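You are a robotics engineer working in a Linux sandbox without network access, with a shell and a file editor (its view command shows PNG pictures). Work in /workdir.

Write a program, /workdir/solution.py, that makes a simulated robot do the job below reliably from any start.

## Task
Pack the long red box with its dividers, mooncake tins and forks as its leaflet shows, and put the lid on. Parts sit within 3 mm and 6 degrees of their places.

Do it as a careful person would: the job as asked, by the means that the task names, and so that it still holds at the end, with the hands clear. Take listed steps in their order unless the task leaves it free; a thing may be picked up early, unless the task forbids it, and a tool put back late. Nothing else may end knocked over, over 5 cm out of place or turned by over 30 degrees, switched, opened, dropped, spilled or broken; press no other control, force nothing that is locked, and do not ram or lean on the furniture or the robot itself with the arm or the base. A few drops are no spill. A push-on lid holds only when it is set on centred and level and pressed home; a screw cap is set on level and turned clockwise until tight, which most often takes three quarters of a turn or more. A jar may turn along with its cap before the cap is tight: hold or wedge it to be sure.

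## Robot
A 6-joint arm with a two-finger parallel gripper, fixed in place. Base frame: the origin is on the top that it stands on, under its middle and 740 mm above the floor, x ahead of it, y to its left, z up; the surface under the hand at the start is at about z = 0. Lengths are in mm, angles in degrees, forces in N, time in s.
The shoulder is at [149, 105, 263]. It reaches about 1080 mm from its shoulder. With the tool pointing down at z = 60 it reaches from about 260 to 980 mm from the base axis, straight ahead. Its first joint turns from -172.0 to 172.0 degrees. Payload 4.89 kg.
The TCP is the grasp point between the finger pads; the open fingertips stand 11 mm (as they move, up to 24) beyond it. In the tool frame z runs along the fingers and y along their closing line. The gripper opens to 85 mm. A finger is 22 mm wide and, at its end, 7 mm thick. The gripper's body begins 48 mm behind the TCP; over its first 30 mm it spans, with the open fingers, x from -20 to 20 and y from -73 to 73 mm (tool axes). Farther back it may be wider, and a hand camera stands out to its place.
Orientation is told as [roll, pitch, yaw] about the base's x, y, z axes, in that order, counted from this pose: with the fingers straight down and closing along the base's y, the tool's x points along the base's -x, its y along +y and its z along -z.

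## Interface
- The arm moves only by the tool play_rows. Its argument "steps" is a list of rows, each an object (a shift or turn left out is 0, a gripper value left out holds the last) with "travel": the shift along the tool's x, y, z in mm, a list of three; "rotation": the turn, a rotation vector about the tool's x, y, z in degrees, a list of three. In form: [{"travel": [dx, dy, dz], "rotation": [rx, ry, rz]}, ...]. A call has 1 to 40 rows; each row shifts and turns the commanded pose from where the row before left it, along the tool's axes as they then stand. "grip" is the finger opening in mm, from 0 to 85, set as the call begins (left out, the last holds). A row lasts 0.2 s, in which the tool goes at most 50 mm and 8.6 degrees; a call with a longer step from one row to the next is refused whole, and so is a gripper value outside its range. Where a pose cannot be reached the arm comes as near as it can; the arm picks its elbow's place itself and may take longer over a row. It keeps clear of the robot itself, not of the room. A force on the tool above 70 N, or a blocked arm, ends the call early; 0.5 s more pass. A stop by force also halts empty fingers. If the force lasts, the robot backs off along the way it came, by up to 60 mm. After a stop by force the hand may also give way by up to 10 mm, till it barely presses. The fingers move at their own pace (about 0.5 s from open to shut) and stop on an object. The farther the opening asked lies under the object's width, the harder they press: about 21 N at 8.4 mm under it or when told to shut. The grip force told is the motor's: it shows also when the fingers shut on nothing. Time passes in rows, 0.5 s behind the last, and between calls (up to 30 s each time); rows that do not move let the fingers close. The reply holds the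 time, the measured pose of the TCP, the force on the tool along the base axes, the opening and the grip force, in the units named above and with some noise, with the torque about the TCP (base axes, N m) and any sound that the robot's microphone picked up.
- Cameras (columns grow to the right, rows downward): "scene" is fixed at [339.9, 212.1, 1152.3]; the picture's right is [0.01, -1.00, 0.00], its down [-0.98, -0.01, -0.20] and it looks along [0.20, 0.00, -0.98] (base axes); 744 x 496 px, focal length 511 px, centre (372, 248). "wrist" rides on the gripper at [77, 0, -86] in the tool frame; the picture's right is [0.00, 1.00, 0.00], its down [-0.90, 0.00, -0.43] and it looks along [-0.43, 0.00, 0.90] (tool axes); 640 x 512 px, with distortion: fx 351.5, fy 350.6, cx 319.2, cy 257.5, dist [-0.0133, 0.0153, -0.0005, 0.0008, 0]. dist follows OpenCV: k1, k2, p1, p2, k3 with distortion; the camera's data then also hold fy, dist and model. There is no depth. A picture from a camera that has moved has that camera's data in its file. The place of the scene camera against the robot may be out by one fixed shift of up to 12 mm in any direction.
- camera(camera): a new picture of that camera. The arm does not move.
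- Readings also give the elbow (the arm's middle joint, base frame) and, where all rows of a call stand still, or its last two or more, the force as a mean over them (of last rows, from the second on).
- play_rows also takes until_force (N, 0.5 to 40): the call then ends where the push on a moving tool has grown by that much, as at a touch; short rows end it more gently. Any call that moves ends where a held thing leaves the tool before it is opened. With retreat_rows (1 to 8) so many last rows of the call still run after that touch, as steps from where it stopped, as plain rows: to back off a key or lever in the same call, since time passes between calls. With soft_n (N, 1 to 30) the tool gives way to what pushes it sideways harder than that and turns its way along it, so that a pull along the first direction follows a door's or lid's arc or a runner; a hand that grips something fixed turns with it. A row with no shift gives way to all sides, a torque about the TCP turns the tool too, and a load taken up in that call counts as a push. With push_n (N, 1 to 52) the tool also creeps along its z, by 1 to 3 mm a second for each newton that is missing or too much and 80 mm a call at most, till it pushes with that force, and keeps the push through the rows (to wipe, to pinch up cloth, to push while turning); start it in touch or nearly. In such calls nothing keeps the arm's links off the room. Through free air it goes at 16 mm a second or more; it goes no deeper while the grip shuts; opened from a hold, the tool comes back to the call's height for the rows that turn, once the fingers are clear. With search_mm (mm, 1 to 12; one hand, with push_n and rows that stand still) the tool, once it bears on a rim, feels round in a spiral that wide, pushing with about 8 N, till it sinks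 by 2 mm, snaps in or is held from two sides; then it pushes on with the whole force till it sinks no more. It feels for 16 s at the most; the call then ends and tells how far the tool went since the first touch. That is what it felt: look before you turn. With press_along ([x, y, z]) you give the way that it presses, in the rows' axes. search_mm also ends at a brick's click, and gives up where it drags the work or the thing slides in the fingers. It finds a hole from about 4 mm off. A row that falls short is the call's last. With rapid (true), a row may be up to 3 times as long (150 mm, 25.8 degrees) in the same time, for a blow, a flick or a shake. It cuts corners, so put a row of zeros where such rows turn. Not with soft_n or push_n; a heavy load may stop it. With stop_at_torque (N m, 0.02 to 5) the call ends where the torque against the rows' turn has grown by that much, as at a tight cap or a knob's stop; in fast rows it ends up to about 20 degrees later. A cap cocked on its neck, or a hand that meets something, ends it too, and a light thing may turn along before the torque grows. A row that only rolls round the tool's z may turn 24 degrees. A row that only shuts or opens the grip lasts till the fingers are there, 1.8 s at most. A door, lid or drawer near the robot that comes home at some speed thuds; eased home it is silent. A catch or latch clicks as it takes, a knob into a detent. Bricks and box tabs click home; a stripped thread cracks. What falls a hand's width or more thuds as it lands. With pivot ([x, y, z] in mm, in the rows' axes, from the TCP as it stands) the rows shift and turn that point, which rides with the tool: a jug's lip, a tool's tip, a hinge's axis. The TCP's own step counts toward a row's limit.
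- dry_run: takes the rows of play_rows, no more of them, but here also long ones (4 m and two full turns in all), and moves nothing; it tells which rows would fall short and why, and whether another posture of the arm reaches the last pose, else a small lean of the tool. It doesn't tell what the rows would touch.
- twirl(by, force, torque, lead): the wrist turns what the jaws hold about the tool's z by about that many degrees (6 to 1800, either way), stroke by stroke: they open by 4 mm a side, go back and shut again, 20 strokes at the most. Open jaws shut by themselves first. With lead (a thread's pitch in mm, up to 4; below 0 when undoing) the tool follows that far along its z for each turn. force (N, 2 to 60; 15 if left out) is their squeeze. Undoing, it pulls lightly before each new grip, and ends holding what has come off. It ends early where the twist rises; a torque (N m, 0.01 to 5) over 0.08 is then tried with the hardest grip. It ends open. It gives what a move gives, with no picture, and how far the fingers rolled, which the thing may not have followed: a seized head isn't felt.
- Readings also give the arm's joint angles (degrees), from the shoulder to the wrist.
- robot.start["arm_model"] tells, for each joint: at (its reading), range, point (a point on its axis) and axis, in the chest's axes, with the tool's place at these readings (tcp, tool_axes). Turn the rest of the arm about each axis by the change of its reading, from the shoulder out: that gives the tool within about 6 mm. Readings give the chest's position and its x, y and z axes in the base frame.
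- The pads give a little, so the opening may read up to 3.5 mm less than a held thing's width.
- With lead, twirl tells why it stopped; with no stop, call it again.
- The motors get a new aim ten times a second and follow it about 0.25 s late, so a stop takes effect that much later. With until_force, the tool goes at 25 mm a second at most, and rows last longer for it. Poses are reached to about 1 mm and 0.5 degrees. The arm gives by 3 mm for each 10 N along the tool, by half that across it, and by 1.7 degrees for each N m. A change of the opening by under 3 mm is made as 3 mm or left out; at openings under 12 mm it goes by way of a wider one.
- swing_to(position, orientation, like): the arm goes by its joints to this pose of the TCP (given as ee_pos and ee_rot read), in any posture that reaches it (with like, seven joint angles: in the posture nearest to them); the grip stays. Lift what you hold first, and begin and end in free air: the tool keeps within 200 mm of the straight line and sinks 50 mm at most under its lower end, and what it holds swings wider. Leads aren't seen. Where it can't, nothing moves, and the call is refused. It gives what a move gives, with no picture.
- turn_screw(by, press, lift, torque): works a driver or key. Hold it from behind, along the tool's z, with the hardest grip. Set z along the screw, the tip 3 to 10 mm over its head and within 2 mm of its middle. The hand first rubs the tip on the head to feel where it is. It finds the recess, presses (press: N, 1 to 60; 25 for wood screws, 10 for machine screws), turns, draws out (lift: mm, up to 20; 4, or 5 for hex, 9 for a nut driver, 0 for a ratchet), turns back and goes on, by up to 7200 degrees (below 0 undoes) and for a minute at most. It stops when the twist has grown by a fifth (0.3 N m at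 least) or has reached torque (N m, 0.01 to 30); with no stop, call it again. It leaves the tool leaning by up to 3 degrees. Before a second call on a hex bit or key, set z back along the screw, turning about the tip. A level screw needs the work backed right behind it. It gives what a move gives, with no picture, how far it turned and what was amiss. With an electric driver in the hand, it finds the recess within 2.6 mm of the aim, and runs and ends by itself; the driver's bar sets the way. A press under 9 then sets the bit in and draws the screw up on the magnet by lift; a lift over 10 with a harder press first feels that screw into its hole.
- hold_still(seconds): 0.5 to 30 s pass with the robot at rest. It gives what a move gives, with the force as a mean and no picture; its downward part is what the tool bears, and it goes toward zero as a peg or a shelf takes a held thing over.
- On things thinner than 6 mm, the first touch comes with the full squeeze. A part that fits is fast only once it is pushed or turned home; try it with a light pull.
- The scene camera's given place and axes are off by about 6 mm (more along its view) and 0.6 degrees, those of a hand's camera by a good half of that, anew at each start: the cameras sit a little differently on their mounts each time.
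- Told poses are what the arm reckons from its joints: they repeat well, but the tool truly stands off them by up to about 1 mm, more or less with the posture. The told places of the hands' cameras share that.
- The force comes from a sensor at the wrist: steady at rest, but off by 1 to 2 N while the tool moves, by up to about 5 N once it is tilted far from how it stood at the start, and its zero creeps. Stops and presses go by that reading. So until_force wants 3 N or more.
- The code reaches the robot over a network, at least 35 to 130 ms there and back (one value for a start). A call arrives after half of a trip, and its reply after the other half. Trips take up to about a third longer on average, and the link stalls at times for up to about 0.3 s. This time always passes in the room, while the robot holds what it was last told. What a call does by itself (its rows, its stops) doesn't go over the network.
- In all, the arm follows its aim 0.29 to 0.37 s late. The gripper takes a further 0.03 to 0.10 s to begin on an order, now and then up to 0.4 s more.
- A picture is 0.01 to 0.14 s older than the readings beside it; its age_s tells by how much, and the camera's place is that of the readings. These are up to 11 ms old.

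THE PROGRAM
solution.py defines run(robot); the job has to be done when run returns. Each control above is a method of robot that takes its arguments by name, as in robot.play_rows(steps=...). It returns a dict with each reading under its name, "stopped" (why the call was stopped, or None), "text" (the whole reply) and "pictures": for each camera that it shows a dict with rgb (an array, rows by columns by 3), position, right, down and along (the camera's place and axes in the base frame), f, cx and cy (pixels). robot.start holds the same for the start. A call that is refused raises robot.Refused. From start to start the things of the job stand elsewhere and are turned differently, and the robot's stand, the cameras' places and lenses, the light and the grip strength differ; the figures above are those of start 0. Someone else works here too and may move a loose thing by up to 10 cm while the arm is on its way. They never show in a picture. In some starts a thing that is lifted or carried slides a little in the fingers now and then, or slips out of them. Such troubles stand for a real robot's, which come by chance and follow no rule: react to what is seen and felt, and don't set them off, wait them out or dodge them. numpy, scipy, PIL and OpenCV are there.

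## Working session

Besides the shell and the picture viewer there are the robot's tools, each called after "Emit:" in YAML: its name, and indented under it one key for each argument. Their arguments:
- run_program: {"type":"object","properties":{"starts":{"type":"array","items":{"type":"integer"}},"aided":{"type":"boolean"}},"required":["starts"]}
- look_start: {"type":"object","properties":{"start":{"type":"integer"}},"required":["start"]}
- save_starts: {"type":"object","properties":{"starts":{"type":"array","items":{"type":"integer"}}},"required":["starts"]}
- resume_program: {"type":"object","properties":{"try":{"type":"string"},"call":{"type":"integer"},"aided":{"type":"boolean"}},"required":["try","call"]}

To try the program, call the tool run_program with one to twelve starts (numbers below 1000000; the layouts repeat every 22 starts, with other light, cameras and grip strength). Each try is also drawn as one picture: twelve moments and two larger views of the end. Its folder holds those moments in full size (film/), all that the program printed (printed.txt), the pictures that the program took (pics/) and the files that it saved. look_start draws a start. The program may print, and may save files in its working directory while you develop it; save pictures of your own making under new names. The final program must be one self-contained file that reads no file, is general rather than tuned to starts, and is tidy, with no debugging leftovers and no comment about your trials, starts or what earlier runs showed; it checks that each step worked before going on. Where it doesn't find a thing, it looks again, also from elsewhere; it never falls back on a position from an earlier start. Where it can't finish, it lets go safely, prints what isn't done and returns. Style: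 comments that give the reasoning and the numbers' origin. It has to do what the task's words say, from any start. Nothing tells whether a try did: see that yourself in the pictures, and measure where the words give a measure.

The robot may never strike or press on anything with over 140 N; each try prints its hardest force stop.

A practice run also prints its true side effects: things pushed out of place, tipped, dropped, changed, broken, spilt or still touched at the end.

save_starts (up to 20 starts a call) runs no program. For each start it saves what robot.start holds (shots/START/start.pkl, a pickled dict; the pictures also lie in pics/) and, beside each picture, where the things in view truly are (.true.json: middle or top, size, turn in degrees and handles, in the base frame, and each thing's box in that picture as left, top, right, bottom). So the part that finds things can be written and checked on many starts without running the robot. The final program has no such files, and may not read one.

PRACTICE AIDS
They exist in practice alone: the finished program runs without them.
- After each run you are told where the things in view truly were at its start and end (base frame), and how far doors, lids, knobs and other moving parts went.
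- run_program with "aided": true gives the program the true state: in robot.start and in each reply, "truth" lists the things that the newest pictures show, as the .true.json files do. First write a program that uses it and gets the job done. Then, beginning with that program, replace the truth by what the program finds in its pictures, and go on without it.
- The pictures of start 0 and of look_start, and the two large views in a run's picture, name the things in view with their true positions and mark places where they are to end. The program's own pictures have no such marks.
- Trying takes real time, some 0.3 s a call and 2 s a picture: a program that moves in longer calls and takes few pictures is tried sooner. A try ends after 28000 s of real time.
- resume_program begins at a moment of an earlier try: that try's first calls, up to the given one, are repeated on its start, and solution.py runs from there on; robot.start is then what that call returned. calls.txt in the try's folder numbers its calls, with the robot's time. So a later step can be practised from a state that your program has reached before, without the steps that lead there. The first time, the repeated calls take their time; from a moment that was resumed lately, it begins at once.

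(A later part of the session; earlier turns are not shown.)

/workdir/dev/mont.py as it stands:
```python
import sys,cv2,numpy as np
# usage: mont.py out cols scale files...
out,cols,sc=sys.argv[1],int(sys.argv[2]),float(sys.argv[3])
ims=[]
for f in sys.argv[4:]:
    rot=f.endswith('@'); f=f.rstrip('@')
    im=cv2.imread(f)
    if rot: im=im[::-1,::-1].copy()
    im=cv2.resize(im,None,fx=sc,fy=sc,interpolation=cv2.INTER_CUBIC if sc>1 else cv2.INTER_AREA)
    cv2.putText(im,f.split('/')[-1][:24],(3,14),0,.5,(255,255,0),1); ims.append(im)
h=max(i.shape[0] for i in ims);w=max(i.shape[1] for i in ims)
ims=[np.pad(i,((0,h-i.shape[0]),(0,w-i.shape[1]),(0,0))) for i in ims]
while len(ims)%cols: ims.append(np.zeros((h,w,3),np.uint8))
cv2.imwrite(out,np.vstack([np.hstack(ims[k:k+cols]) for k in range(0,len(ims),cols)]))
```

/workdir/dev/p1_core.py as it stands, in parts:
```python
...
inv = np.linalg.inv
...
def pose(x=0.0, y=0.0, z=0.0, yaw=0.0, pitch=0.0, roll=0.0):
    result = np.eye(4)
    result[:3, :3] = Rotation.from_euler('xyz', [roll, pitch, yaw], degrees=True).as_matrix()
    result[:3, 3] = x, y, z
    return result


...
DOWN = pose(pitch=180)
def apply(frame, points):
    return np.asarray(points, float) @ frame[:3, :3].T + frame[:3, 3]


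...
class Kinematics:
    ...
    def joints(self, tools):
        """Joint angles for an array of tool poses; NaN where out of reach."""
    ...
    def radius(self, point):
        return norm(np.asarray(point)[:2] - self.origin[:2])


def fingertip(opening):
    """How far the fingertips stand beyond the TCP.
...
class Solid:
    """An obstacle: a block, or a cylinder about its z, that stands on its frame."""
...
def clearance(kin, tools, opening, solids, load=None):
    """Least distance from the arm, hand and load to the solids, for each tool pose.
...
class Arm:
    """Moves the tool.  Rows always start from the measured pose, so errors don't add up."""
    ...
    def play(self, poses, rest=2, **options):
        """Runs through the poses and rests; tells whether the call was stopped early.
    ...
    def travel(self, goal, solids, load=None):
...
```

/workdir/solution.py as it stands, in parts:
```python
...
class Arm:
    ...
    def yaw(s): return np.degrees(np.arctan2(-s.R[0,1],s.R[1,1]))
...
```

```bash
cd /workdir/dev
cat > ex4.py <<'EOF'
import pickle
CAM=None
def view_pose(arm,target,dist,solids):
    c=[(l,y) for l in (0,-15,-30,-45) for y in range(0,360,15)]
    sight=np.array([-np.sin(np.radians(14)),0,np.cos(np.radians(14))])
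    spot=np.array([77,0,-86])+dist*sight
    P=np.array([pose(*target,y,-l)@DOWN@pose(*-spot) for l,y in c])
    cl=clearance(arm.kin,P,85,solids); q=arm.kin.joints(P); q0=arm.kin.joints(arm.tool[None])[0]
    cost=np.array([abs(l) for l,y in c])*3+np.nan_to_num(abs(q[:,5]-q0[5])*.2+abs(q[:,5])*.1)+1e4*(cl<15)
    return P[cost.argmin()]
def run(robot):
    arm=Arm(robot); T={}
    for t in robot.start['truth']: T.setdefault(t['name'],[]).append(t)
    F=lambda t: pose(*t['centre'][:2],0,t['yaw'])
    B=F(T['long red box'][0]); L=F(T['long red lid'][0])
    if (inv(L)@B)[1,3]>0: L=L@pose(yaw=180)
    solids=[Solid(L@pose(0,250),(620,220,265)),Solid(pose(),(3000,3000,100))]
    out=[]
    def shot(name,cam='wrist'):
        r=robot.camera(camera=cam); out.append(dict(name=name,pic=r['pictures'][cam],reading={k:v for k,v in arm.reply.items() if k not in('pictures','truth')},truth=r['truth']))
    tins=[t for k,v in T.items() if 'tin' in k for t in v]
    tins.sort(key=lambda t:arm.kin.radius(t['centre']))
    H=T['long gold divider'][0]
    def go(p,name):
        try: arm.travel(p,solids); arm.play([],rest=1); shot(name)
        except Trouble as e: print('TROUBLE',name,e)
    for name,p in (('o_hold',H['centre'][:2]),('o_lid',apply(L,[0,100,0])[:2]),('o_box',B[:2,3]),('o_t0',np.mean([t['centre'][:2] for t in tins[:4]],0)),('o_t1',np.mean([t['centre'][:2] for t in tins[4:]],0))):
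        go(view_pose(arm,[*p,0],500,solids),name)
    for t in (tins[-1],tins[-3],tins[0]): go(view_pose(arm,[*t['centre'][:2],42],200,solids),'tin')
    P=np.array([B@pose(0,0,190,y)@DOWN for y in (0,90,180,270)]); q=arm.kin.joints(P)[:,5]
    for k in np.argsort(q):
        if not np.isnan(q[k]): go(P[k],'cal')
    go(view_pose(arm,[*H['centre'][:2],20],260,solids),'hold')
    go(view_pose(arm,[*T['fork carton'][0]['centre'][:2],38],220,solids),'carton')
    go(view_pose(arm,[*L[:2,3],40],260,solids),'lid')
    pickle.dump(dict(start=robot.start,shots=out),open('data.pkl','wb'))
EOF
cat p1_core.py ex4.py > ../solution.py
```

```text
(no output)
```

Emit:
run_program:
  starts: [2,4,5,6,8,10,12,14,15,16,20,21]
  aided: true

```text
start 2: the program ran to its end; ended at 0 s after 0 calls; force stops 0; side effects: none; picture: runs/007_start2/film.png
truly, at the start (base frame, mm): long red box middle [383.0, 166.0, 17.0], turned -60.0 degrees; long gold divider middle [392.0, -138.0, 18.0], turned -52.0 degrees; short gold divider middle [318.0, -101.0, 18.0], turned -52.0 degrees; short gold divider middle [411.0, -218.0, 18.0], turned -52.0 degrees; short gold divider middle [384.0, -240.0, 18.0], turned -52.0 degrees; fork carton middle [287.0, -125.0, 28.0], turned -142.0 degrees; red mooncake tin middle [869.0, 313.0, 21.0], turned 84.0 degrees; red mooncake tin middle [763.0, 511.0, 21.0], turned -8.0 degrees; gold mooncake tin middle [843.0, 143.0, 21.0], turned 160.0 degrees; gold mooncake tin middle [746.0, 268.0, 21.0], turned -92.0 degrees; green mooncake tin middle [1016.0, 245.0, 21.0], turned 161.0 degrees; green mooncake tin middle [579.0, 201.0, 21.0], turned -83.0 degrees; blue mooncake tin middle [956.0, 108.0, 21.0], turned -18.0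 degrees; blue mooncake tin middle [736.0, 108.0, 21.0], turned 42.0 degrees; long red lid middle [583.0, -15.0, 32.0], turned -136.0 degrees; gift set leaflet middle [810.0, -141.0, 133.0], turned -136.0 degrees
truly, at the end (base frame, mm): long red box middle [383.0, 166.0, 17.0], turned -60.0 degrees; long gold divider middle [392.0, -138.0, 18.0], turned -52.0 degrees; short gold divider middle [318.0, -101.0, 18.0], turned -52.0 degrees; short gold divider middle [411.0, -218.0, 18.0], turned -52.0 degrees; short gold divider middle [384.0, -240.0, 18.0], turned -52.0 degrees; fork carton middle [287.0, -125.0, 28.0], turned -142.0 degrees; red mooncake tin middle [869.0, 313.0, 21.0], turned 84.0 degrees; red mooncake tin middle [763.0, 511.0, 21.0], turned -8.0 degrees; gold mooncake tin middle [843.0, 143.0, 21.0], turned 160.0 degrees; gold mooncake tin middle [746.0, 268.0, 21.0], turned -92.0 degrees; green mooncake tin middle [1016.0, 245.0, 21.0], turned 161.0 degrees; green mooncake tin middle [579.0, 201.0, 21.0], turned -83.0 degrees; blue mooncake tin middle [956.0, 108.0, 21.0], turned -18.0 degrees; blue mooncake tin middle [736.0, 108.0, 21.0], turned 42.0 degrees; long red lid middle [583.0, -15.0, 32.0], turned -136.0 degrees; gift set leaflet middle [810.0, -141.0, 133.0], turned -136.0 degrees
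TROUBLE o_hold there is no clear way for the arm
TROUBLE o_lid there is no clear way for the arm
TROUBLE o_box there is no clear way for the arm
TROUBLE o_t0 there is no clear way for the arm
TROUBLE o_t1 there is no clear way for the arm
TROUBLE tin there is no clear way for the arm
TROUBLE tin there is no clear way for the arm
TROUBLE tin there is no clear way for the arm
TROUBLE cal there is no clear way for the arm
TROUBLE cal there is no clear way for the arm
TROUBLE cal there is no clear way for the arm
TROUBLE cal there is no clear way for the arm
TROUBLE hold there is no clear way for the arm
TROUBLE carton there is no clear way for the arm
TROUBLE lid there is no clear way for the arm

start 4: the program ran to its end; ended at 60 s after 43 calls; force stops 0; side effects: none; picture: runs/007_start4/film.png
truly, at the start (base frame, mm): long red box middle [396.0, -155.0, 17.0], turned 7.0 degrees; long gold divider middle [190.0, -375.0, 18.0], turned -87.0 degrees; short gold divider middle [152.0, -302.0, 18.0], turned -87.0 degrees; short gold divider middle [158.0, -452.0, 18.0], turned -87.0 degrees; short gold divider middle [123.0, -453.0, 18.0], turned -87.0 degrees; fork carton middle [45.0, -398.0, 19.0], turned -9.0 degrees; red mooncake tin middle [665.0, -465.0, 21.0], turned -116.0 degrees; red mooncake tin middle [648.0, -237.0, 21.0], turned 2.0 degrees; gold mooncake tin middle [743.0, -71.0, 21.0], turned -147.0 degrees; gold mooncake tin middle [789.0, -369.0, 21.0], turned -41.0 degrees; green mooncake tin middle [514.0, -316.0, 21.0], turned -114.0 degrees; green mooncake tin middle [757.0, -459.0, 21.0], turned 61.0 degrees; blue mooncake tin middle [939.0, -368.0, 21.0], turned -101.0 degrees; blue mooncake tin middle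 [699.0, -580.0, 21.0], turned -2.0 degrees; long red lid middle [398.0, -449.0, 32.0], turned 177.0 degrees; divider holder middle [148.0, -377.0, 7.0], turned -177.0 degrees
truly, at the end (base frame, mm): long red box middle [396.0, -155.0, 17.0], turned 7.0 degrees; long gold divider middle [190.0, -375.0, 18.0], turned -87.0 degrees; short gold divider middle [152.0, -302.0, 18.0], turned -87.0 degrees; short gold divider middle [158.0, -452.0, 18.0], turned -87.0 degrees; short gold divider middle [123.0, -453.0, 18.0], turned -87.0 degrees; fork carton middle [45.0, -398.0, 19.0], turned -9.0 degrees; red mooncake tin middle [665.0, -465.0, 21.0], turned -116.0 degrees; red mooncake tin middle [648.0, -237.0, 21.0], turned 2.0 degrees; gold mooncake tin middle [743.0, -71.0, 21.0], turned -147.0 degrees; gold mooncake tin middle [789.0, -369.0, 21.0], turned -41.0 degrees; green mooncake tin middle [514.0, -316.0, 21.0], turned -114.0 degrees; green mooncake tin middle [757.0, -459.0, 21.0], turned 61.0 degrees; blue mooncake tin middle [939.0, -368.0, 21.0], turned -101.0 degrees; blue mooncake tin middle [699.0, -580.0, 21.0], turned -2.0 degrees; long red lid middle [398.0, -449.0, 32.0], turned 177.0 degrees; gift set leaflet middle [349.0, -660.0, 133.0], turned -177.0 degrees
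TROUBLE carton a move ended early: out of reach

start 5: the program ran to its end; ended at 61 s after 42 calls; force stops 0; side effects: none; picture: runs/007_start5/film.png
truly, at the start (base frame, mm): long red box middle [150.0, -442.0, 17.0], turned -47.0 degrees; long gold divider middle [255.0, -659.0, 18.0], turned 3.0 degrees; short gold divider middle [182.0, -698.0, 18.0], turned 3.0 degrees; short gold divider middle [331.0, -690.0, 18.0], turned 3.0 degrees; short gold divider middle [333.0, -725.0, 18.0], turned 3.0 degrees; fork carton middle [184.0, -738.0, 28.0], turned -87.0 degrees; red mooncake tin middle [445.0, -169.0, 21.0], turned 79.0 degrees; red mooncake tin middle [368.0, -75.0, 21.0], turned 26.0 degrees; gold mooncake tin middle [243.0, -65.0, 21.0], turned 174.0 degrees; gold mooncake tin middle [359.0, -173.0, 21.0], turned -9.0 degrees; green mooncake tin middle [207.0, 80.0, 21.0], turned -180.0 degrees; green mooncake tin middle [251.0, -195.0, 21.0], turned -63.0 degrees; blue mooncake tin middle [444.0, 108.0, 21.0], turned 123.0 degrees; blue mooncake tin middle [533.0, -97.0, 21.0], turned 110.0 degrees; long red lid middle [431.0, -397.0, 32.0], turned 102.0 degrees; divider holder middle [257.0, -701.0, 7.0], turned -87.0 degrees
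truly, at the end (base frame, mm): long red box middle [150.0, -442.0, 17.0], turned -47.0 degrees; long gold divider middle [255.0, -659.0, 18.0], turned 3.0 degrees; short gold divider middle [182.0, -698.0, 18.0], turned 3.0 degrees; short gold divider middle [331.0, -690.0, 18.0], turned 3.0 degrees; short gold divider middle [333.0, -725.0, 18.0], turned 3.0 degrees; fork carton middle [184.0, -738.0, 28.0], turned -87.0 degrees; red mooncake tin middle [445.0, -169.0, 21.0], turned 79.0 degrees; red mooncake tin middle [368.0, -75.0, 21.0], turned 26.0 degrees; gold mooncake tin middle [243.0, -65.0, 21.0], turned 174.0 degrees; gold mooncake tin middle [359.0, -173.0, 21.0], turned -9.0 degrees; green mooncake tin middle [207.0, 80.0, 21.0], turned -180.0 degrees; green mooncake tin middle [251.0, -195.0, 21.0], turned -63.0 degrees; blue mooncake tin middle [444.0, 108.0, 21.0], turned 123.0 degrees; blue mooncake tin middle [533.0, -97.0, 21.0], turned 110.0 degrees; long red lid middle [431.0, -397.0, 32.0], turned 102.0 degrees; gift set leaflet middle [653.0, -427.0, 133.0], turned -91.0 degrees
TROUBLE tin there is no clear way for the arm

start 6: the program ran to its end; ended at 52 s after 35 calls; force stops 0; side effects: none; picture: runs/007_start6/film.png
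truly, at the start (base frame, mm): long red box middle [392.0, -59.0, 17.0], turned -39.0 degrees; long gold divider middle [542.0, -222.0, 18.0], turned 49.0 degrees; short gold divider middle [520.0, -302.0, 18.0], turned 49.0 degrees; short gold divider middle [618.0, -188.0, 18.0], turned 49.0 degrees; short gold divider middle [644.0, -211.0, 18.0], turned 49.0 degrees; fork carton middle [550.0, -328.0, 28.0], turned -41.0 degrees; red mooncake tin middle [266.0, 396.0, 21.0], turned -173.0 degrees; red mooncake tin middle [427.0, 265.0, 21.0], turned -66.0 degrees; gold mooncake tin middle [284.0, 140.0, 21.0], turned -131.0 degrees; gold mooncake tin middle [472.0, 484.0, 21.0], turned 129.0 degrees; green mooncake tin middle [404.0, 382.0, 21.0], turned 95.0 degrees; green mooncake tin middle [350.0, 223.0, 21.0], turned 66.0 degrees; blue mooncake tin middle [111.0, 439.0, 21.0], turned -20.0 degrees; blue mooncake tin middle [-33.0, 217.0, 21.0], turned -156.0 degrees; long red lid middle [541.0, 79.0, 32.0], turned -45.0 degrees
truly, at the end (base frame, mm): long red box middle [392.0, -59.0, 17.0], turned -39.0 degrees; long gold divider middle [542.0, -222.0, 18.0], turned 49.0 degrees; short gold divider middle [520.0, -302.0, 18.0], turned 49.0 degrees; short gold divider middle [618.0, -188.0, 18.0], turned 49.0 degrees; short gold divider middle [644.0, -211.0, 18.0], turned 49.0 degrees; fork carton middle [550.0, -328.0, 28.0], turned -41.0 degrees; red mooncake tin middle [266.0, 396.0, 21.0], turned -173.0 degrees; red mooncake tin middle [427.0, 265.0, 21.0], turned -66.0 degrees; gold mooncake tin middle [284.0, 140.0, 21.0], turned -131.0 degrees; gold mooncake tin middle [472.0, 484.0, 21.0], turned 129.0 degrees; green mooncake tin middle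 [404.0, 382.0, 21.0], turned 95.0 degrees; green mooncake tin middle [350.0, 223.0, 21.0], turned 66.0 degrees; blue mooncake tin middle [111.0, 439.0, 21.0], turned -20.0 degrees; blue mooncake tin middle [-33.0, 217.0, 21.0], turned -156.0 degrees; long red lid middle [541.0, 79.0, 32.0], turned -45.0 degrees; gift set leaflet middle [764.0, 161.0, 133.0], turned -38.0 degrees
TROUBLE o_t0 a move ended early: out of reach
TROUBLE tin there is no clear way for the arm
TROUBLE tin a move ended early: out of reach

start 8: the program ran to its end; ended at 60 s after 42 calls; force stops 0; side effects: none; picture: runs/007_start8/film.png
truly, at the start (base frame, mm): long red box middle [504.0, -178.0, 17.0], turned 16.0 degrees; long gold divider middle [261.0, -245.0, 18.0], turned -77.0 degrees; short gold divider middle [210.0, -180.0, 18.0], turned -77.0 degrees; short gold divider middle [244.0, -326.0, 18.0], turned -77.0 degrees; short gold divider middle [210.0, -334.0, 18.0], turned -77.0 degrees; fork carton middle [171.0, -189.0, 28.0], turned -167.0 degrees; red mooncake tin middle [968.0, -141.0, 21.0], turned -28.0 degrees; red mooncake tin middle [691.0, -410.0, 21.0], turned -29.0 degrees; gold mooncake tin middle [768.0, -203.0, 21.0], turned 139.0 degrees; gold mooncake tin middle [858.0, -253.0, 21.0], turned -123.0 degrees; green mooncake tin middle [838.0, -471.0, 21.0], turned -41.0 degrees; green mooncake tin middle [1000.0, -322.0, 21.0], turned -14.0 degrees; blue mooncake tin middle [992.0, -449.0, 21.0], turned -79.0 degrees; blue mooncake tin middle [759.0, -313.0, 21.0], turned -4.0 degrees; long red lid middle [484.0, -440.0, 32.0], turned -180.0 degrees; gift set leaflet middle [432.0, -649.0, 133.0], turned -174.0 degrees
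truly, at the end (base frame, mm): long red box middle [504.0, -178.0, 17.0], turned 16.0 degrees; long gold divider middle [261.0, -245.0, 18.0], turned -77.0 degrees; short gold divider middle [210.0, -180.0, 18.0], turned -77.0 degrees; short gold divider middle [244.0, -326.0, 18.0], turned -77.0 degrees; short gold divider middle [210.0, -334.0, 18.0], turned -77.0 degrees; fork carton middle [171.0, -189.0, 28.0], turned -167.0 degrees; red mooncake tin middle [968.0, -141.0, 21.0], turned -28.0 degrees; red mooncake tin middle [691.0, -410.0, 21.0], turned -29.0 degrees; gold mooncake tin middle [768.0, -203.0, 21.0], turned 139.0 degrees; gold mooncake tin middle [858.0, -253.0, 21.0], turned -123.0 degrees; green mooncake tin middle [838.0, -471.0, 21.0], turned -41.0 degrees; green mooncake tin middle [1000.0, -322.0, 21.0], turned -14.0 degrees; blue mooncake tin middle [992.0, -449.0, 21.0], turned -79.0 degrees; blue mooncake tin middle [759.0, -313.0, 21.0], turned -4.0 degrees; long red lid middle [484.0, -440.0, 32.0], turned -180.0 degrees; gift set leaflet middle [432.0, -649.0, 133.0], turned -174.0 degrees
TROUBLE tin there is no clear way for the arm

start 10: the program ran to its end; ended at 54 s after 42 calls; force stops 0; side effects: none; picture: runs/007_start10/film.png
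truly, at the start (base frame, mm): long red box middle [513.0, -159.0, 17.0], turned 107.0 degrees; long gold divider middle [295.0, -382.0, 18.0], turned -91.0 degrees; short gold divider middle [262.0, -306.0, 18.0], turned -91.0 degrees; short gold divider middle [259.0, -456.0, 18.0], turned -91.0 degrees; short gold divider middle [224.0, -456.0, 18.0], turned -91.0 degrees; fork carton middle [210.0, -143.0, 19.0], turned -150.0 degrees; red mooncake tin middle [835.0, -474.0, 21.0], turned -121.0 degrees; red mooncake tin middle [709.0, -416.0, 21.0], turned 39.0 degrees; gold mooncake tin middle [783.0, -231.0, 21.0], turned -95.0 degrees; gold mooncake tin middle [961.0, -548.0, 21.0], turned 131.0 degrees; green mooncake tin middle [709.0, -328.0, 21.0], turned -16.0 degrees; green mooncake tin middle [896.0, -247.0, 21.0], turned 165.0 degrees; blue mooncake tin middle [703.0, -126.0, 21.0], turned 136.0 degrees; blue mooncake tin middle [773.0, -609.0, 21.0], turned -70.0 degrees; long red lid middle [482.0, -421.0, 32.0], turned -178.0 degrees; divider holder middle [253.0, -381.0, 7.0], turned 179.0 degrees
truly, at the end (base frame, mm): long red box middle [513.0, -159.0, 17.0], turned 107.0 degrees; long gold divider middle [295.0, -382.0, 18.0], turned -91.0 degrees; short gold divider middle [262.0, -306.0, 18.0], turned -91.0 degrees; short gold divider middle [259.0, -456.0, 18.0], turned -91.0 degrees; short gold divider middle [224.0, -456.0, 18.0], turned -91.0 degrees; fork carton middle [210.0, -143.0, 19.0], turned -150.0 degrees; red mooncake tin middle [835.0, -474.0, 21.0], turned -121.0 degrees; red mooncake tin middle [709.0, -416.0, 21.0], turned 39.0 degrees; gold mooncake tin middle [783.0, -231.0, 21.0], turned -95.0 degrees; gold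 mooncake tin middle [961.0, -548.0, 21.0], turned 131.0 degrees; green mooncake tin middle [709.0, -328.0, 21.0], turned -16.0 degrees; green mooncake tin middle [896.0, -247.0, 21.0], turned 165.0 degrees; blue mooncake tin middle [703.0, -126.0, 21.0], turned 136.0 degrees; blue mooncake tin middle [773.0, -609.0, 21.0], turned -70.0 degrees; long red lid middle [482.0, -421.0, 32.0], turned -178.0 degrees; gift set leaflet middle [481.0, -665.0, 133.0], turned -178.0 degrees
TROUBLE tin there is no clear way for the arm

start 12: the program ran to its end; ended at 63 s after 42 calls; force stops 0; side effects: none; picture: runs/007_start12/film.png
truly, at the start (base frame, mm): long red box middle [413.0, 120.0, 17.0], turned -125.0 degrees; long gold divider middle [319.0, -102.0, 18.0], turned -56.0 degrees; short gold divider middle [248.0, -60.0, 18.0], turned -56.0 degrees; short gold divider middle [333.0, -184.0, 18.0], turned -56.0 degrees; short gold divider middle [304.0, -203.0, 18.0], turned -56.0 degrees; fork carton middle [215.0, -82.0, 28.0], turned -146.0 degrees; red mooncake tin middle [914.0, 217.0, 21.0], turned 103.0 degrees; red mooncake tin middle [744.0, 390.0, 21.0], turned 5.0 degrees; gold mooncake tin middle [661.0, 229.0, 21.0], turned 99.0 degrees; gold mooncake tin middle [1010.0, 100.0, 21.0], turned 36.0 degrees; green mooncake tin middle [603.0, 318.0, 21.0], turned -9.0 degrees; green mooncake tin middle [919.0, 40.0, 21.0], turned 16.0 degrees; blue mooncake tin middle [843.0, 145.0, 21.0], turned 104.0 degrees; blue mooncake tin middle [727.0, 151.0, 21.0], turned 153.0 degrees; long red lid middle [578.0, -41.0, 32.0], turned -132.0 degrees; divider holder middle [284.0, -126.0, 7.0], turned -146.0 degrees
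truly, at the end (base frame, mm): long red box middle [413.0, 120.0, 17.0], turned -125.0 degrees; long gold divider middle [319.0, -102.0, 18.0], turned -56.0 degrees; short gold divider middle [248.0, -60.0, 18.0], turned -56.0 degrees; short gold divider middle [333.0, -184.0, 18.0], turned -56.0 degrees; short gold divider middle [304.0, -203.0, 18.0], turned -56.0 degrees; fork carton middle [215.0, -82.0, 28.0], turned -146.0 degrees; red mooncake tin middle [914.0, 217.0, 21.0], turned 103.0 degrees; red mooncake tin middle [744.0, 390.0, 21.0], turned 5.0 degrees; gold mooncake tin middle [661.0, 229.0, 21.0], turned 99.0 degrees; gold mooncake tin middle [1010.0, 100.0, 21.0], turned 36.0 degrees; green mooncake tin middle [603.0, 318.0, 21.0], turned -9.0 degrees; green mooncake tin middle [919.0, 40.0, 21.0], turned 16.0 degrees; blue mooncake tin middle [843.0, 145.0, 21.0], turned 104.0 degrees; blue mooncake tin middle [727.0, 151.0, 21.0], turned 153.0 degrees; long red lid middle [578.0, -41.0, 32.0], turned -132.0 degrees; gift set leaflet middle [704.0, -218.0, 133.0], turned -134.0 degrees
TROUBLE tin there is no clear way for the arm

start 14: the program ran to its end; ended at 60 s after 45 calls; force stops 0; side effects: none; picture: runs/007_start14/film.png
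truly, at the start (base frame, mm): long red box middle [450.0, 269.0, 17.0], turned -174.0 degrees; long gold divider middle [373.0, -30.0, 18.0], turned -50.0 degrees; short gold divider middle [298.0, 6.0, 18.0], turned -50.0 degrees; short gold divider middle [394.0, -110.0, 18.0], turned -50.0 degrees; short gold divider middle [367.0, -132.0, 18.0], turned -50.0 degrees; fork carton middle [267.0, -20.0, 28.0], turned -140.0 degrees; red mooncake tin middle [779.0, 242.0, 21.0], turned 105.0 degrees; red mooncake tin middle [992.0, 284.0, 21.0], turned 28.0 degrees; gold mooncake tin middle [567.0, 476.0, 21.0], turned 93.0 degrees; gold mooncake tin middle [873.0, 377.0, 21.0], turned -43.0 degrees; green mooncake tin middle [928.0, 92.0, 21.0], turned 164.0 degrees; green mooncake tin middle [931.0, 223.0, 21.0], turned 72.0 degrees; blue mooncake tin middle [681.0, 412.0, 21.0], turned 78.0 degrees; blue mooncake tin middle [720.0, 318.0, 21.0], turned 84.0 degrees; long red lid middle [614.0, 49.0, 32.0], turned -142.0 degrees; lantern post middle [347.0, -233.0, 53.0], turned -135.0 degrees
truly, at the end (base frame, mm): long red box middle [450.0, 269.0, 17.0], turned -174.0 degrees; long gold divider middle [373.0, -30.0, 18.0], turned -50.0 degrees; short gold divider middle [298.0, 6.0, 18.0], turned -50.0 degrees; short gold divider middle [394.0, -110.0, 18.0], turned -50.0 degrees; short gold divider middle [367.0, -132.0, 18.0], turned -50.0 degrees; fork carton middle [267.0, -20.0, 28.0], turned -140.0 degrees; red mooncake tin middle [779.0, 242.0, 21.0], turned 105.0 degrees; red mooncake tin middle [992.0, 284.0, 21.0], turned 28.0 degrees; gold mooncake tin middle [567.0, 476.0, 21.0], turned 93.0 degrees; gold mooncake tin middle [873.0,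 377.0, 21.0], turned -43.0 degrees; green mooncake tin middle [928.0, 92.0, 21.0], turned 164.0 degrees; green mooncake tin middle [931.0, 223.0, 21.0], turned 72.0 degrees; blue mooncake tin middle [681.0, 412.0, 21.0], turned 78.0 degrees; blue mooncake tin middle [720.0, 318.0, 21.0], turned 84.0 degrees; long red lid middle [614.0, 49.0, 32.0], turned -142.0 degrees; gift set leaflet middle [745.0, -154.0, 133.0], turned -136.0 degrees

start 15: the program crashed; ended at 0 s after 0 calls; force stops 0; side effects: none; picture: runs/007_start15/film.png
truly, at the start (base frame, mm): long red box middle [478.0, -229.0, 17.0], turned -3.0 degrees; short gold divider middle [216.0, -249.0, 18.0], turned -98.0 degrees; short gold divider middle [160.0, -392.0, 18.0], turned -98.0 degrees; fork carton middle [176.0, -243.0, 28.0], turned 172.0 degrees; red mooncake tin middle [967.0, -408.0, 21.0], turned -56.0 degrees; red mooncake tin middle [632.0, -74.0, 21.0], turned -112.0 degrees; gold mooncake tin middle [725.0, -163.0, 21.0], turned 146.0 degrees; gold mooncake tin middle [1010.0, -312.0, 21.0], turned 145.0 degrees; green mooncake tin middle [679.0, -434.0, 21.0], turned 89.0 degrees; green mooncake tin middle [852.0, -171.0, 21.0], turned 8.0 degrees; blue mooncake tin middle [856.0, -251.0, 21.0], turned -85.0 degrees; blue mooncake tin middle [779.0, -564.0, 21.0], turned 132.0 degrees; long red lid middle [473.0, -411.0, 32.0], turned -177.0 degrees; divider holder middle [198.0, -322.0, 7.0], turned 172.0 degrees
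truly, at the end (base frame, mm): long red box middle [478.0, -229.0, 17.0], turned -3.0 degrees; short gold divider middle [216.0, -249.0, 18.0], turned -98.0 degrees; short gold divider middle [160.0, -392.0, 18.0], turned -98.0 degrees; fork carton middle [176.0, -243.0, 28.0], turned 172.0 degrees; red mooncake tin middle [967.0, -408.0, 21.0], turned -56.0 degrees; red mooncake tin middle [632.0, -74.0, 21.0], turned -112.0 degrees; gold mooncake tin middle [725.0, -163.0, 21.0], turned 146.0 degrees; gold mooncake tin middle [1010.0, -312.0, 21.0], turned 145.0 degrees; green mooncake tin middle [679.0, -434.0, 21.0], turned 89.0 degrees; green mooncake tin middle [852.0, -171.0, 21.0], turned 8.0 degrees; blue mooncake tin middle [856.0, -251.0, 21.0], turned -85.0 degrees; blue mooncake tin middle [779.0, -564.0, 21.0], turned 132.0 degrees; long red lid middle [473.0, -411.0, 32.0], turned -177.0 degrees; divider holder middle [198.0, -322.0, 7.0], turned 172.0 degrees
Traceback (most recent call last):
  File "solution.py", line 411, in run
    H=T['long gold divider'][0]
      ~^^^^^^^^^^^^^^^^^^^^^
KeyError: 'long gold divider'

start 16: the program ran to its end; ended at 55 s after 39 calls; force stops 0; side effects: none; picture: runs/007_start16/film.png
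truly, at the start (base frame, mm): long red box middle [179.0, 498.0, 17.0], turned 68.0 degrees; long gold divider middle [329.0, 181.0, 18.0], turned -1.0 degrees; short gold divider middle [253.0, 147.0, 18.0], turned -1.0 degrees; short gold divider middle [403.0, 144.0, 18.0], turned -1.0 degrees; short gold divider middle [403.0, 109.0, 18.0], turned -1.0 degrees; fork carton middle [322.0, 48.0, 19.0], turned 95.0 degrees; red mooncake tin middle [364.0, 753.0, 21.0], turned -120.0 degrees; red mooncake tin middle [109.0, 726.0, 21.0], turned -178.0 degrees; gold mooncake tin middle [255.0, 843.0, 21.0], turned -31.0 degrees; gold mooncake tin middle [702.0, 804.0, 21.0], turned -114.0 degrees; green mooncake tin middle [451.0, 774.0, 21.0], turned 69.0 degrees; green mooncake tin middle [624.0, 779.0, 21.0], turned -84.0 degrees; blue mooncake tin middle [433.0, 623.0, 21.0], turned 130.0 degrees; blue mooncake tin middle [602.0, 631.0, 21.0], turned 154.0 degrees; long red lid middle [418.0, 401.0, 32.0], turned -92.0 degrees; gift set leaflet middle [643.0, 323.0, 133.0], turned -95.0 degrees
truly, at the end (base frame, mm): long red box middle [179.0, 498.0, 17.0], turned 68.0 degrees; long gold divider middle [329.0, 181.0, 18.0], turned -1.0 degrees; short gold divider middle [253.0, 147.0, 18.0], turned -1.0 degrees; short gold divider middle [403.0, 144.0, 18.0], turned -1.0 degrees; short gold divider middle [403.0, 109.0, 18.0], turned -1.0 degrees; fork carton middle [322.0, 48.0, 19.0], turned 95.0 degrees; red mooncake tin middle [364.0, 753.0, 21.0], turned -120.0 degrees; red mooncake tin middle [109.0, 726.0, 21.0], turned -178.0 degrees; gold mooncake tin middle [255.0, 843.0, 21.0], turned -31.0 degrees; gold mooncake tin middle [702.0, 804.0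, 21.0], turned -114.0 degrees; green mooncake tin middle [451.0, 774.0, 21.0], turned 69.0 degrees; green mooncake tin middle [624.0, 779.0, 21.0], turned -84.0 degrees; blue mooncake tin middle [433.0, 623.0, 21.0], turned 130.0 degrees; blue mooncake tin middle [602.0, 631.0, 21.0], turned 154.0 degrees; long red lid middle [418.0, 401.0, 32.0], turned -92.0 degrees; gift set leaflet middle [643.0, 323.0, 133.0], turned -95.0 degrees
TROUBLE tin there is no clear way for the arm

start 20: the program ran to its end; ended at 60 s after 43 calls; force stops 0; side effects: none; picture: runs/007_start20/film.png
truly, at the start (base frame, mm): long red box middle [333.0, -168.0, 17.0], turned -42.0 degrees; long gold divider middle [132.0, -363.0, 18.0], turned -91.0 degrees; short gold divider middle [99.0, -288.0, 18.0], turned -91.0 degrees; short gold divider middle [96.0, -438.0, 18.0], turned -91.0 degrees; short gold divider middle [61.0, -437.0, 18.0], turned -91.0 degrees; fork carton middle [59.0, -287.0, 28.0], turned 179.0 degrees; red mooncake tin middle [872.0, -598.0, 21.0], turned 66.0 degrees; red mooncake tin middle [616.0, -498.0, 21.0], turned -26.0 degrees; gold mooncake tin middle [754.0, -109.0, 21.0], turned -6.0 degrees; gold mooncake tin middle [770.0, -511.0, 21.0], turned -173.0 degrees; green mooncake tin middle [701.0, -428.0, 21.0], turned 27.0 degrees; green mooncake tin middle [848.0, -390.0, 21.0], turned 55.0 degrees; blue mooncake tin middle [602.0, -202.0, 21.0], turned -80.0 degrees; blue mooncake tin middle [900.0, -174.0, 21.0], turned -60.0 degrees; long red lid middle [332.0, -444.0, 32.0], turned -179.0 degrees; divider holder middle [90.0, -362.0, 7.0], turned 179.0 degrees
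truly, at the end (base frame, mm): long red box middle [333.0, -168.0, 17.0], turned -42.0 degrees; long gold divider middle [132.0, -363.0, 18.0], turned -91.0 degrees; short gold divider middle [99.0, -288.0, 18.0], turned -91.0 degrees; short gold divider middle [96.0, -438.0, 18.0], turned -91.0 degrees; short gold divider middle [61.0, -437.0, 18.0], turned -91.0 degrees; fork carton middle [59.0, -287.0, 28.0], turned 179.0 degrees; red mooncake tin middle [872.0, -598.0, 21.0], turned 66.0 degrees; red mooncake tin middle [616.0, -498.0, 21.0], turned -26.0 degrees; gold mooncake tin middle [754.0, -109.0, 21.0], turned -6.0 degrees; gold mooncake tin middle [770.0, -511.0, 21.0], turned -173.0 degrees; green mooncake tin middle [701.0, -428.0, 21.0], turned 27.0 degrees; green mooncake tin middle [848.0, -390.0, 21.0], turned 55.0 degrees; blue mooncake tin middle [602.0, -202.0, 21.0], turned -80.0 degrees; blue mooncake tin middle [900.0, -174.0, 21.0], turned -60.0 degrees; long red lid middle [332.0, -444.0, 32.0], turned -179.0 degrees; gift set leaflet middle [305.0, -662.0, 133.0], turned -175.0 degrees
TROUBLE carton a move ended early: out of reach

start 21: the program ran to its end; ended at 57 s after 42 calls; force stops 0; side effects: none; picture: runs/007_start21/film.png
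truly, at the start (base frame, mm): long red box middle [399.0, 188.0, 17.0], turned 121.0 degrees; long gold divider middle [360.0, -99.0, 18.0], turned -51.0 degrees; short gold divider middle [286.0, -62.0, 18.0], turned -51.0 degrees; short gold divider middle [379.0, -179.0, 18.0], turned -51.0 degrees; short gold divider middle [352.0, -201.0, 18.0], turned -51.0 degrees; fork carton middle [387.0, -33.0, 19.0], turned 52.0 degrees; red mooncake tin middle [923.0, 108.0, 21.0], turned 110.0 degrees; red mooncake tin middle [552.0, 490.0, 21.0], turned -93.0 degrees; gold mooncake tin middle [507.0, 315.0, 21.0], turned -38.0 degrees; gold mooncake tin middle [899.0, 197.0, 21.0], turned -39.0 degrees; green mooncake tin middle [827.0, 451.0, 21.0], turned -78.0 degrees; green mooncake tin middle [809.0, 287.0, 21.0], turned -53.0 degrees; blue mooncake tin middle [647.0, 314.0, 21.0], turned -33.0 degrees; blue mooncake tin middle [910.0, 356.0, 21.0], turned 45.0 degrees; long red lid middle [661.0, 27.0, 32.0], turned -128.0 degrees; divider holder middle [327.0, -125.0, 7.0], turned -141.0 degrees
truly, at the end (base frame, mm): long red box middle [399.0, 188.0, 17.0], turned 121.0 degrees; long gold divider middle [360.0, -99.0, 18.0], turned -51.0 degrees; short gold divider middle [286.0, -62.0, 18.0], turned -51.0 degrees; short gold divider middle [379.0, -179.0, 18.0], turned -51.0 degrees; short gold divider middle [352.0, -201.0, 18.0], turned -51.0 degrees; fork carton middle [387.0, -33.0, 19.0], turned 52.0 degrees; red mooncake tin middle [923.0, 108.0, 21.0], turned 110.0 degrees; red mooncake tin middle [552.0, 490.0, 21.0], turned -93.0 degrees; gold mooncake tin middle [507.0, 315.0, 21.0], turned -38.0 degrees; gold mooncake tin middle [899.0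, 197.0, 21.0], turned -39.0 degrees; green mooncake tin middle [827.0, 451.0, 21.0], turned -78.0 degrees; green mooncake tin middle [809.0, 287.0, 21.0], turned -53.0 degrees; blue mooncake tin middle [647.0, 314.0, 21.0], turned -33.0 degrees; blue mooncake tin middle [910.0, 356.0, 21.0], turned 45.0 degrees; long red lid middle [661.0, 27.0, 32.0], turned -128.0 degrees; gift set leaflet middle [774.0, -157.0, 133.0], turned -135.0 degrees
TROUBLE tin there is no clear way for the arm
```

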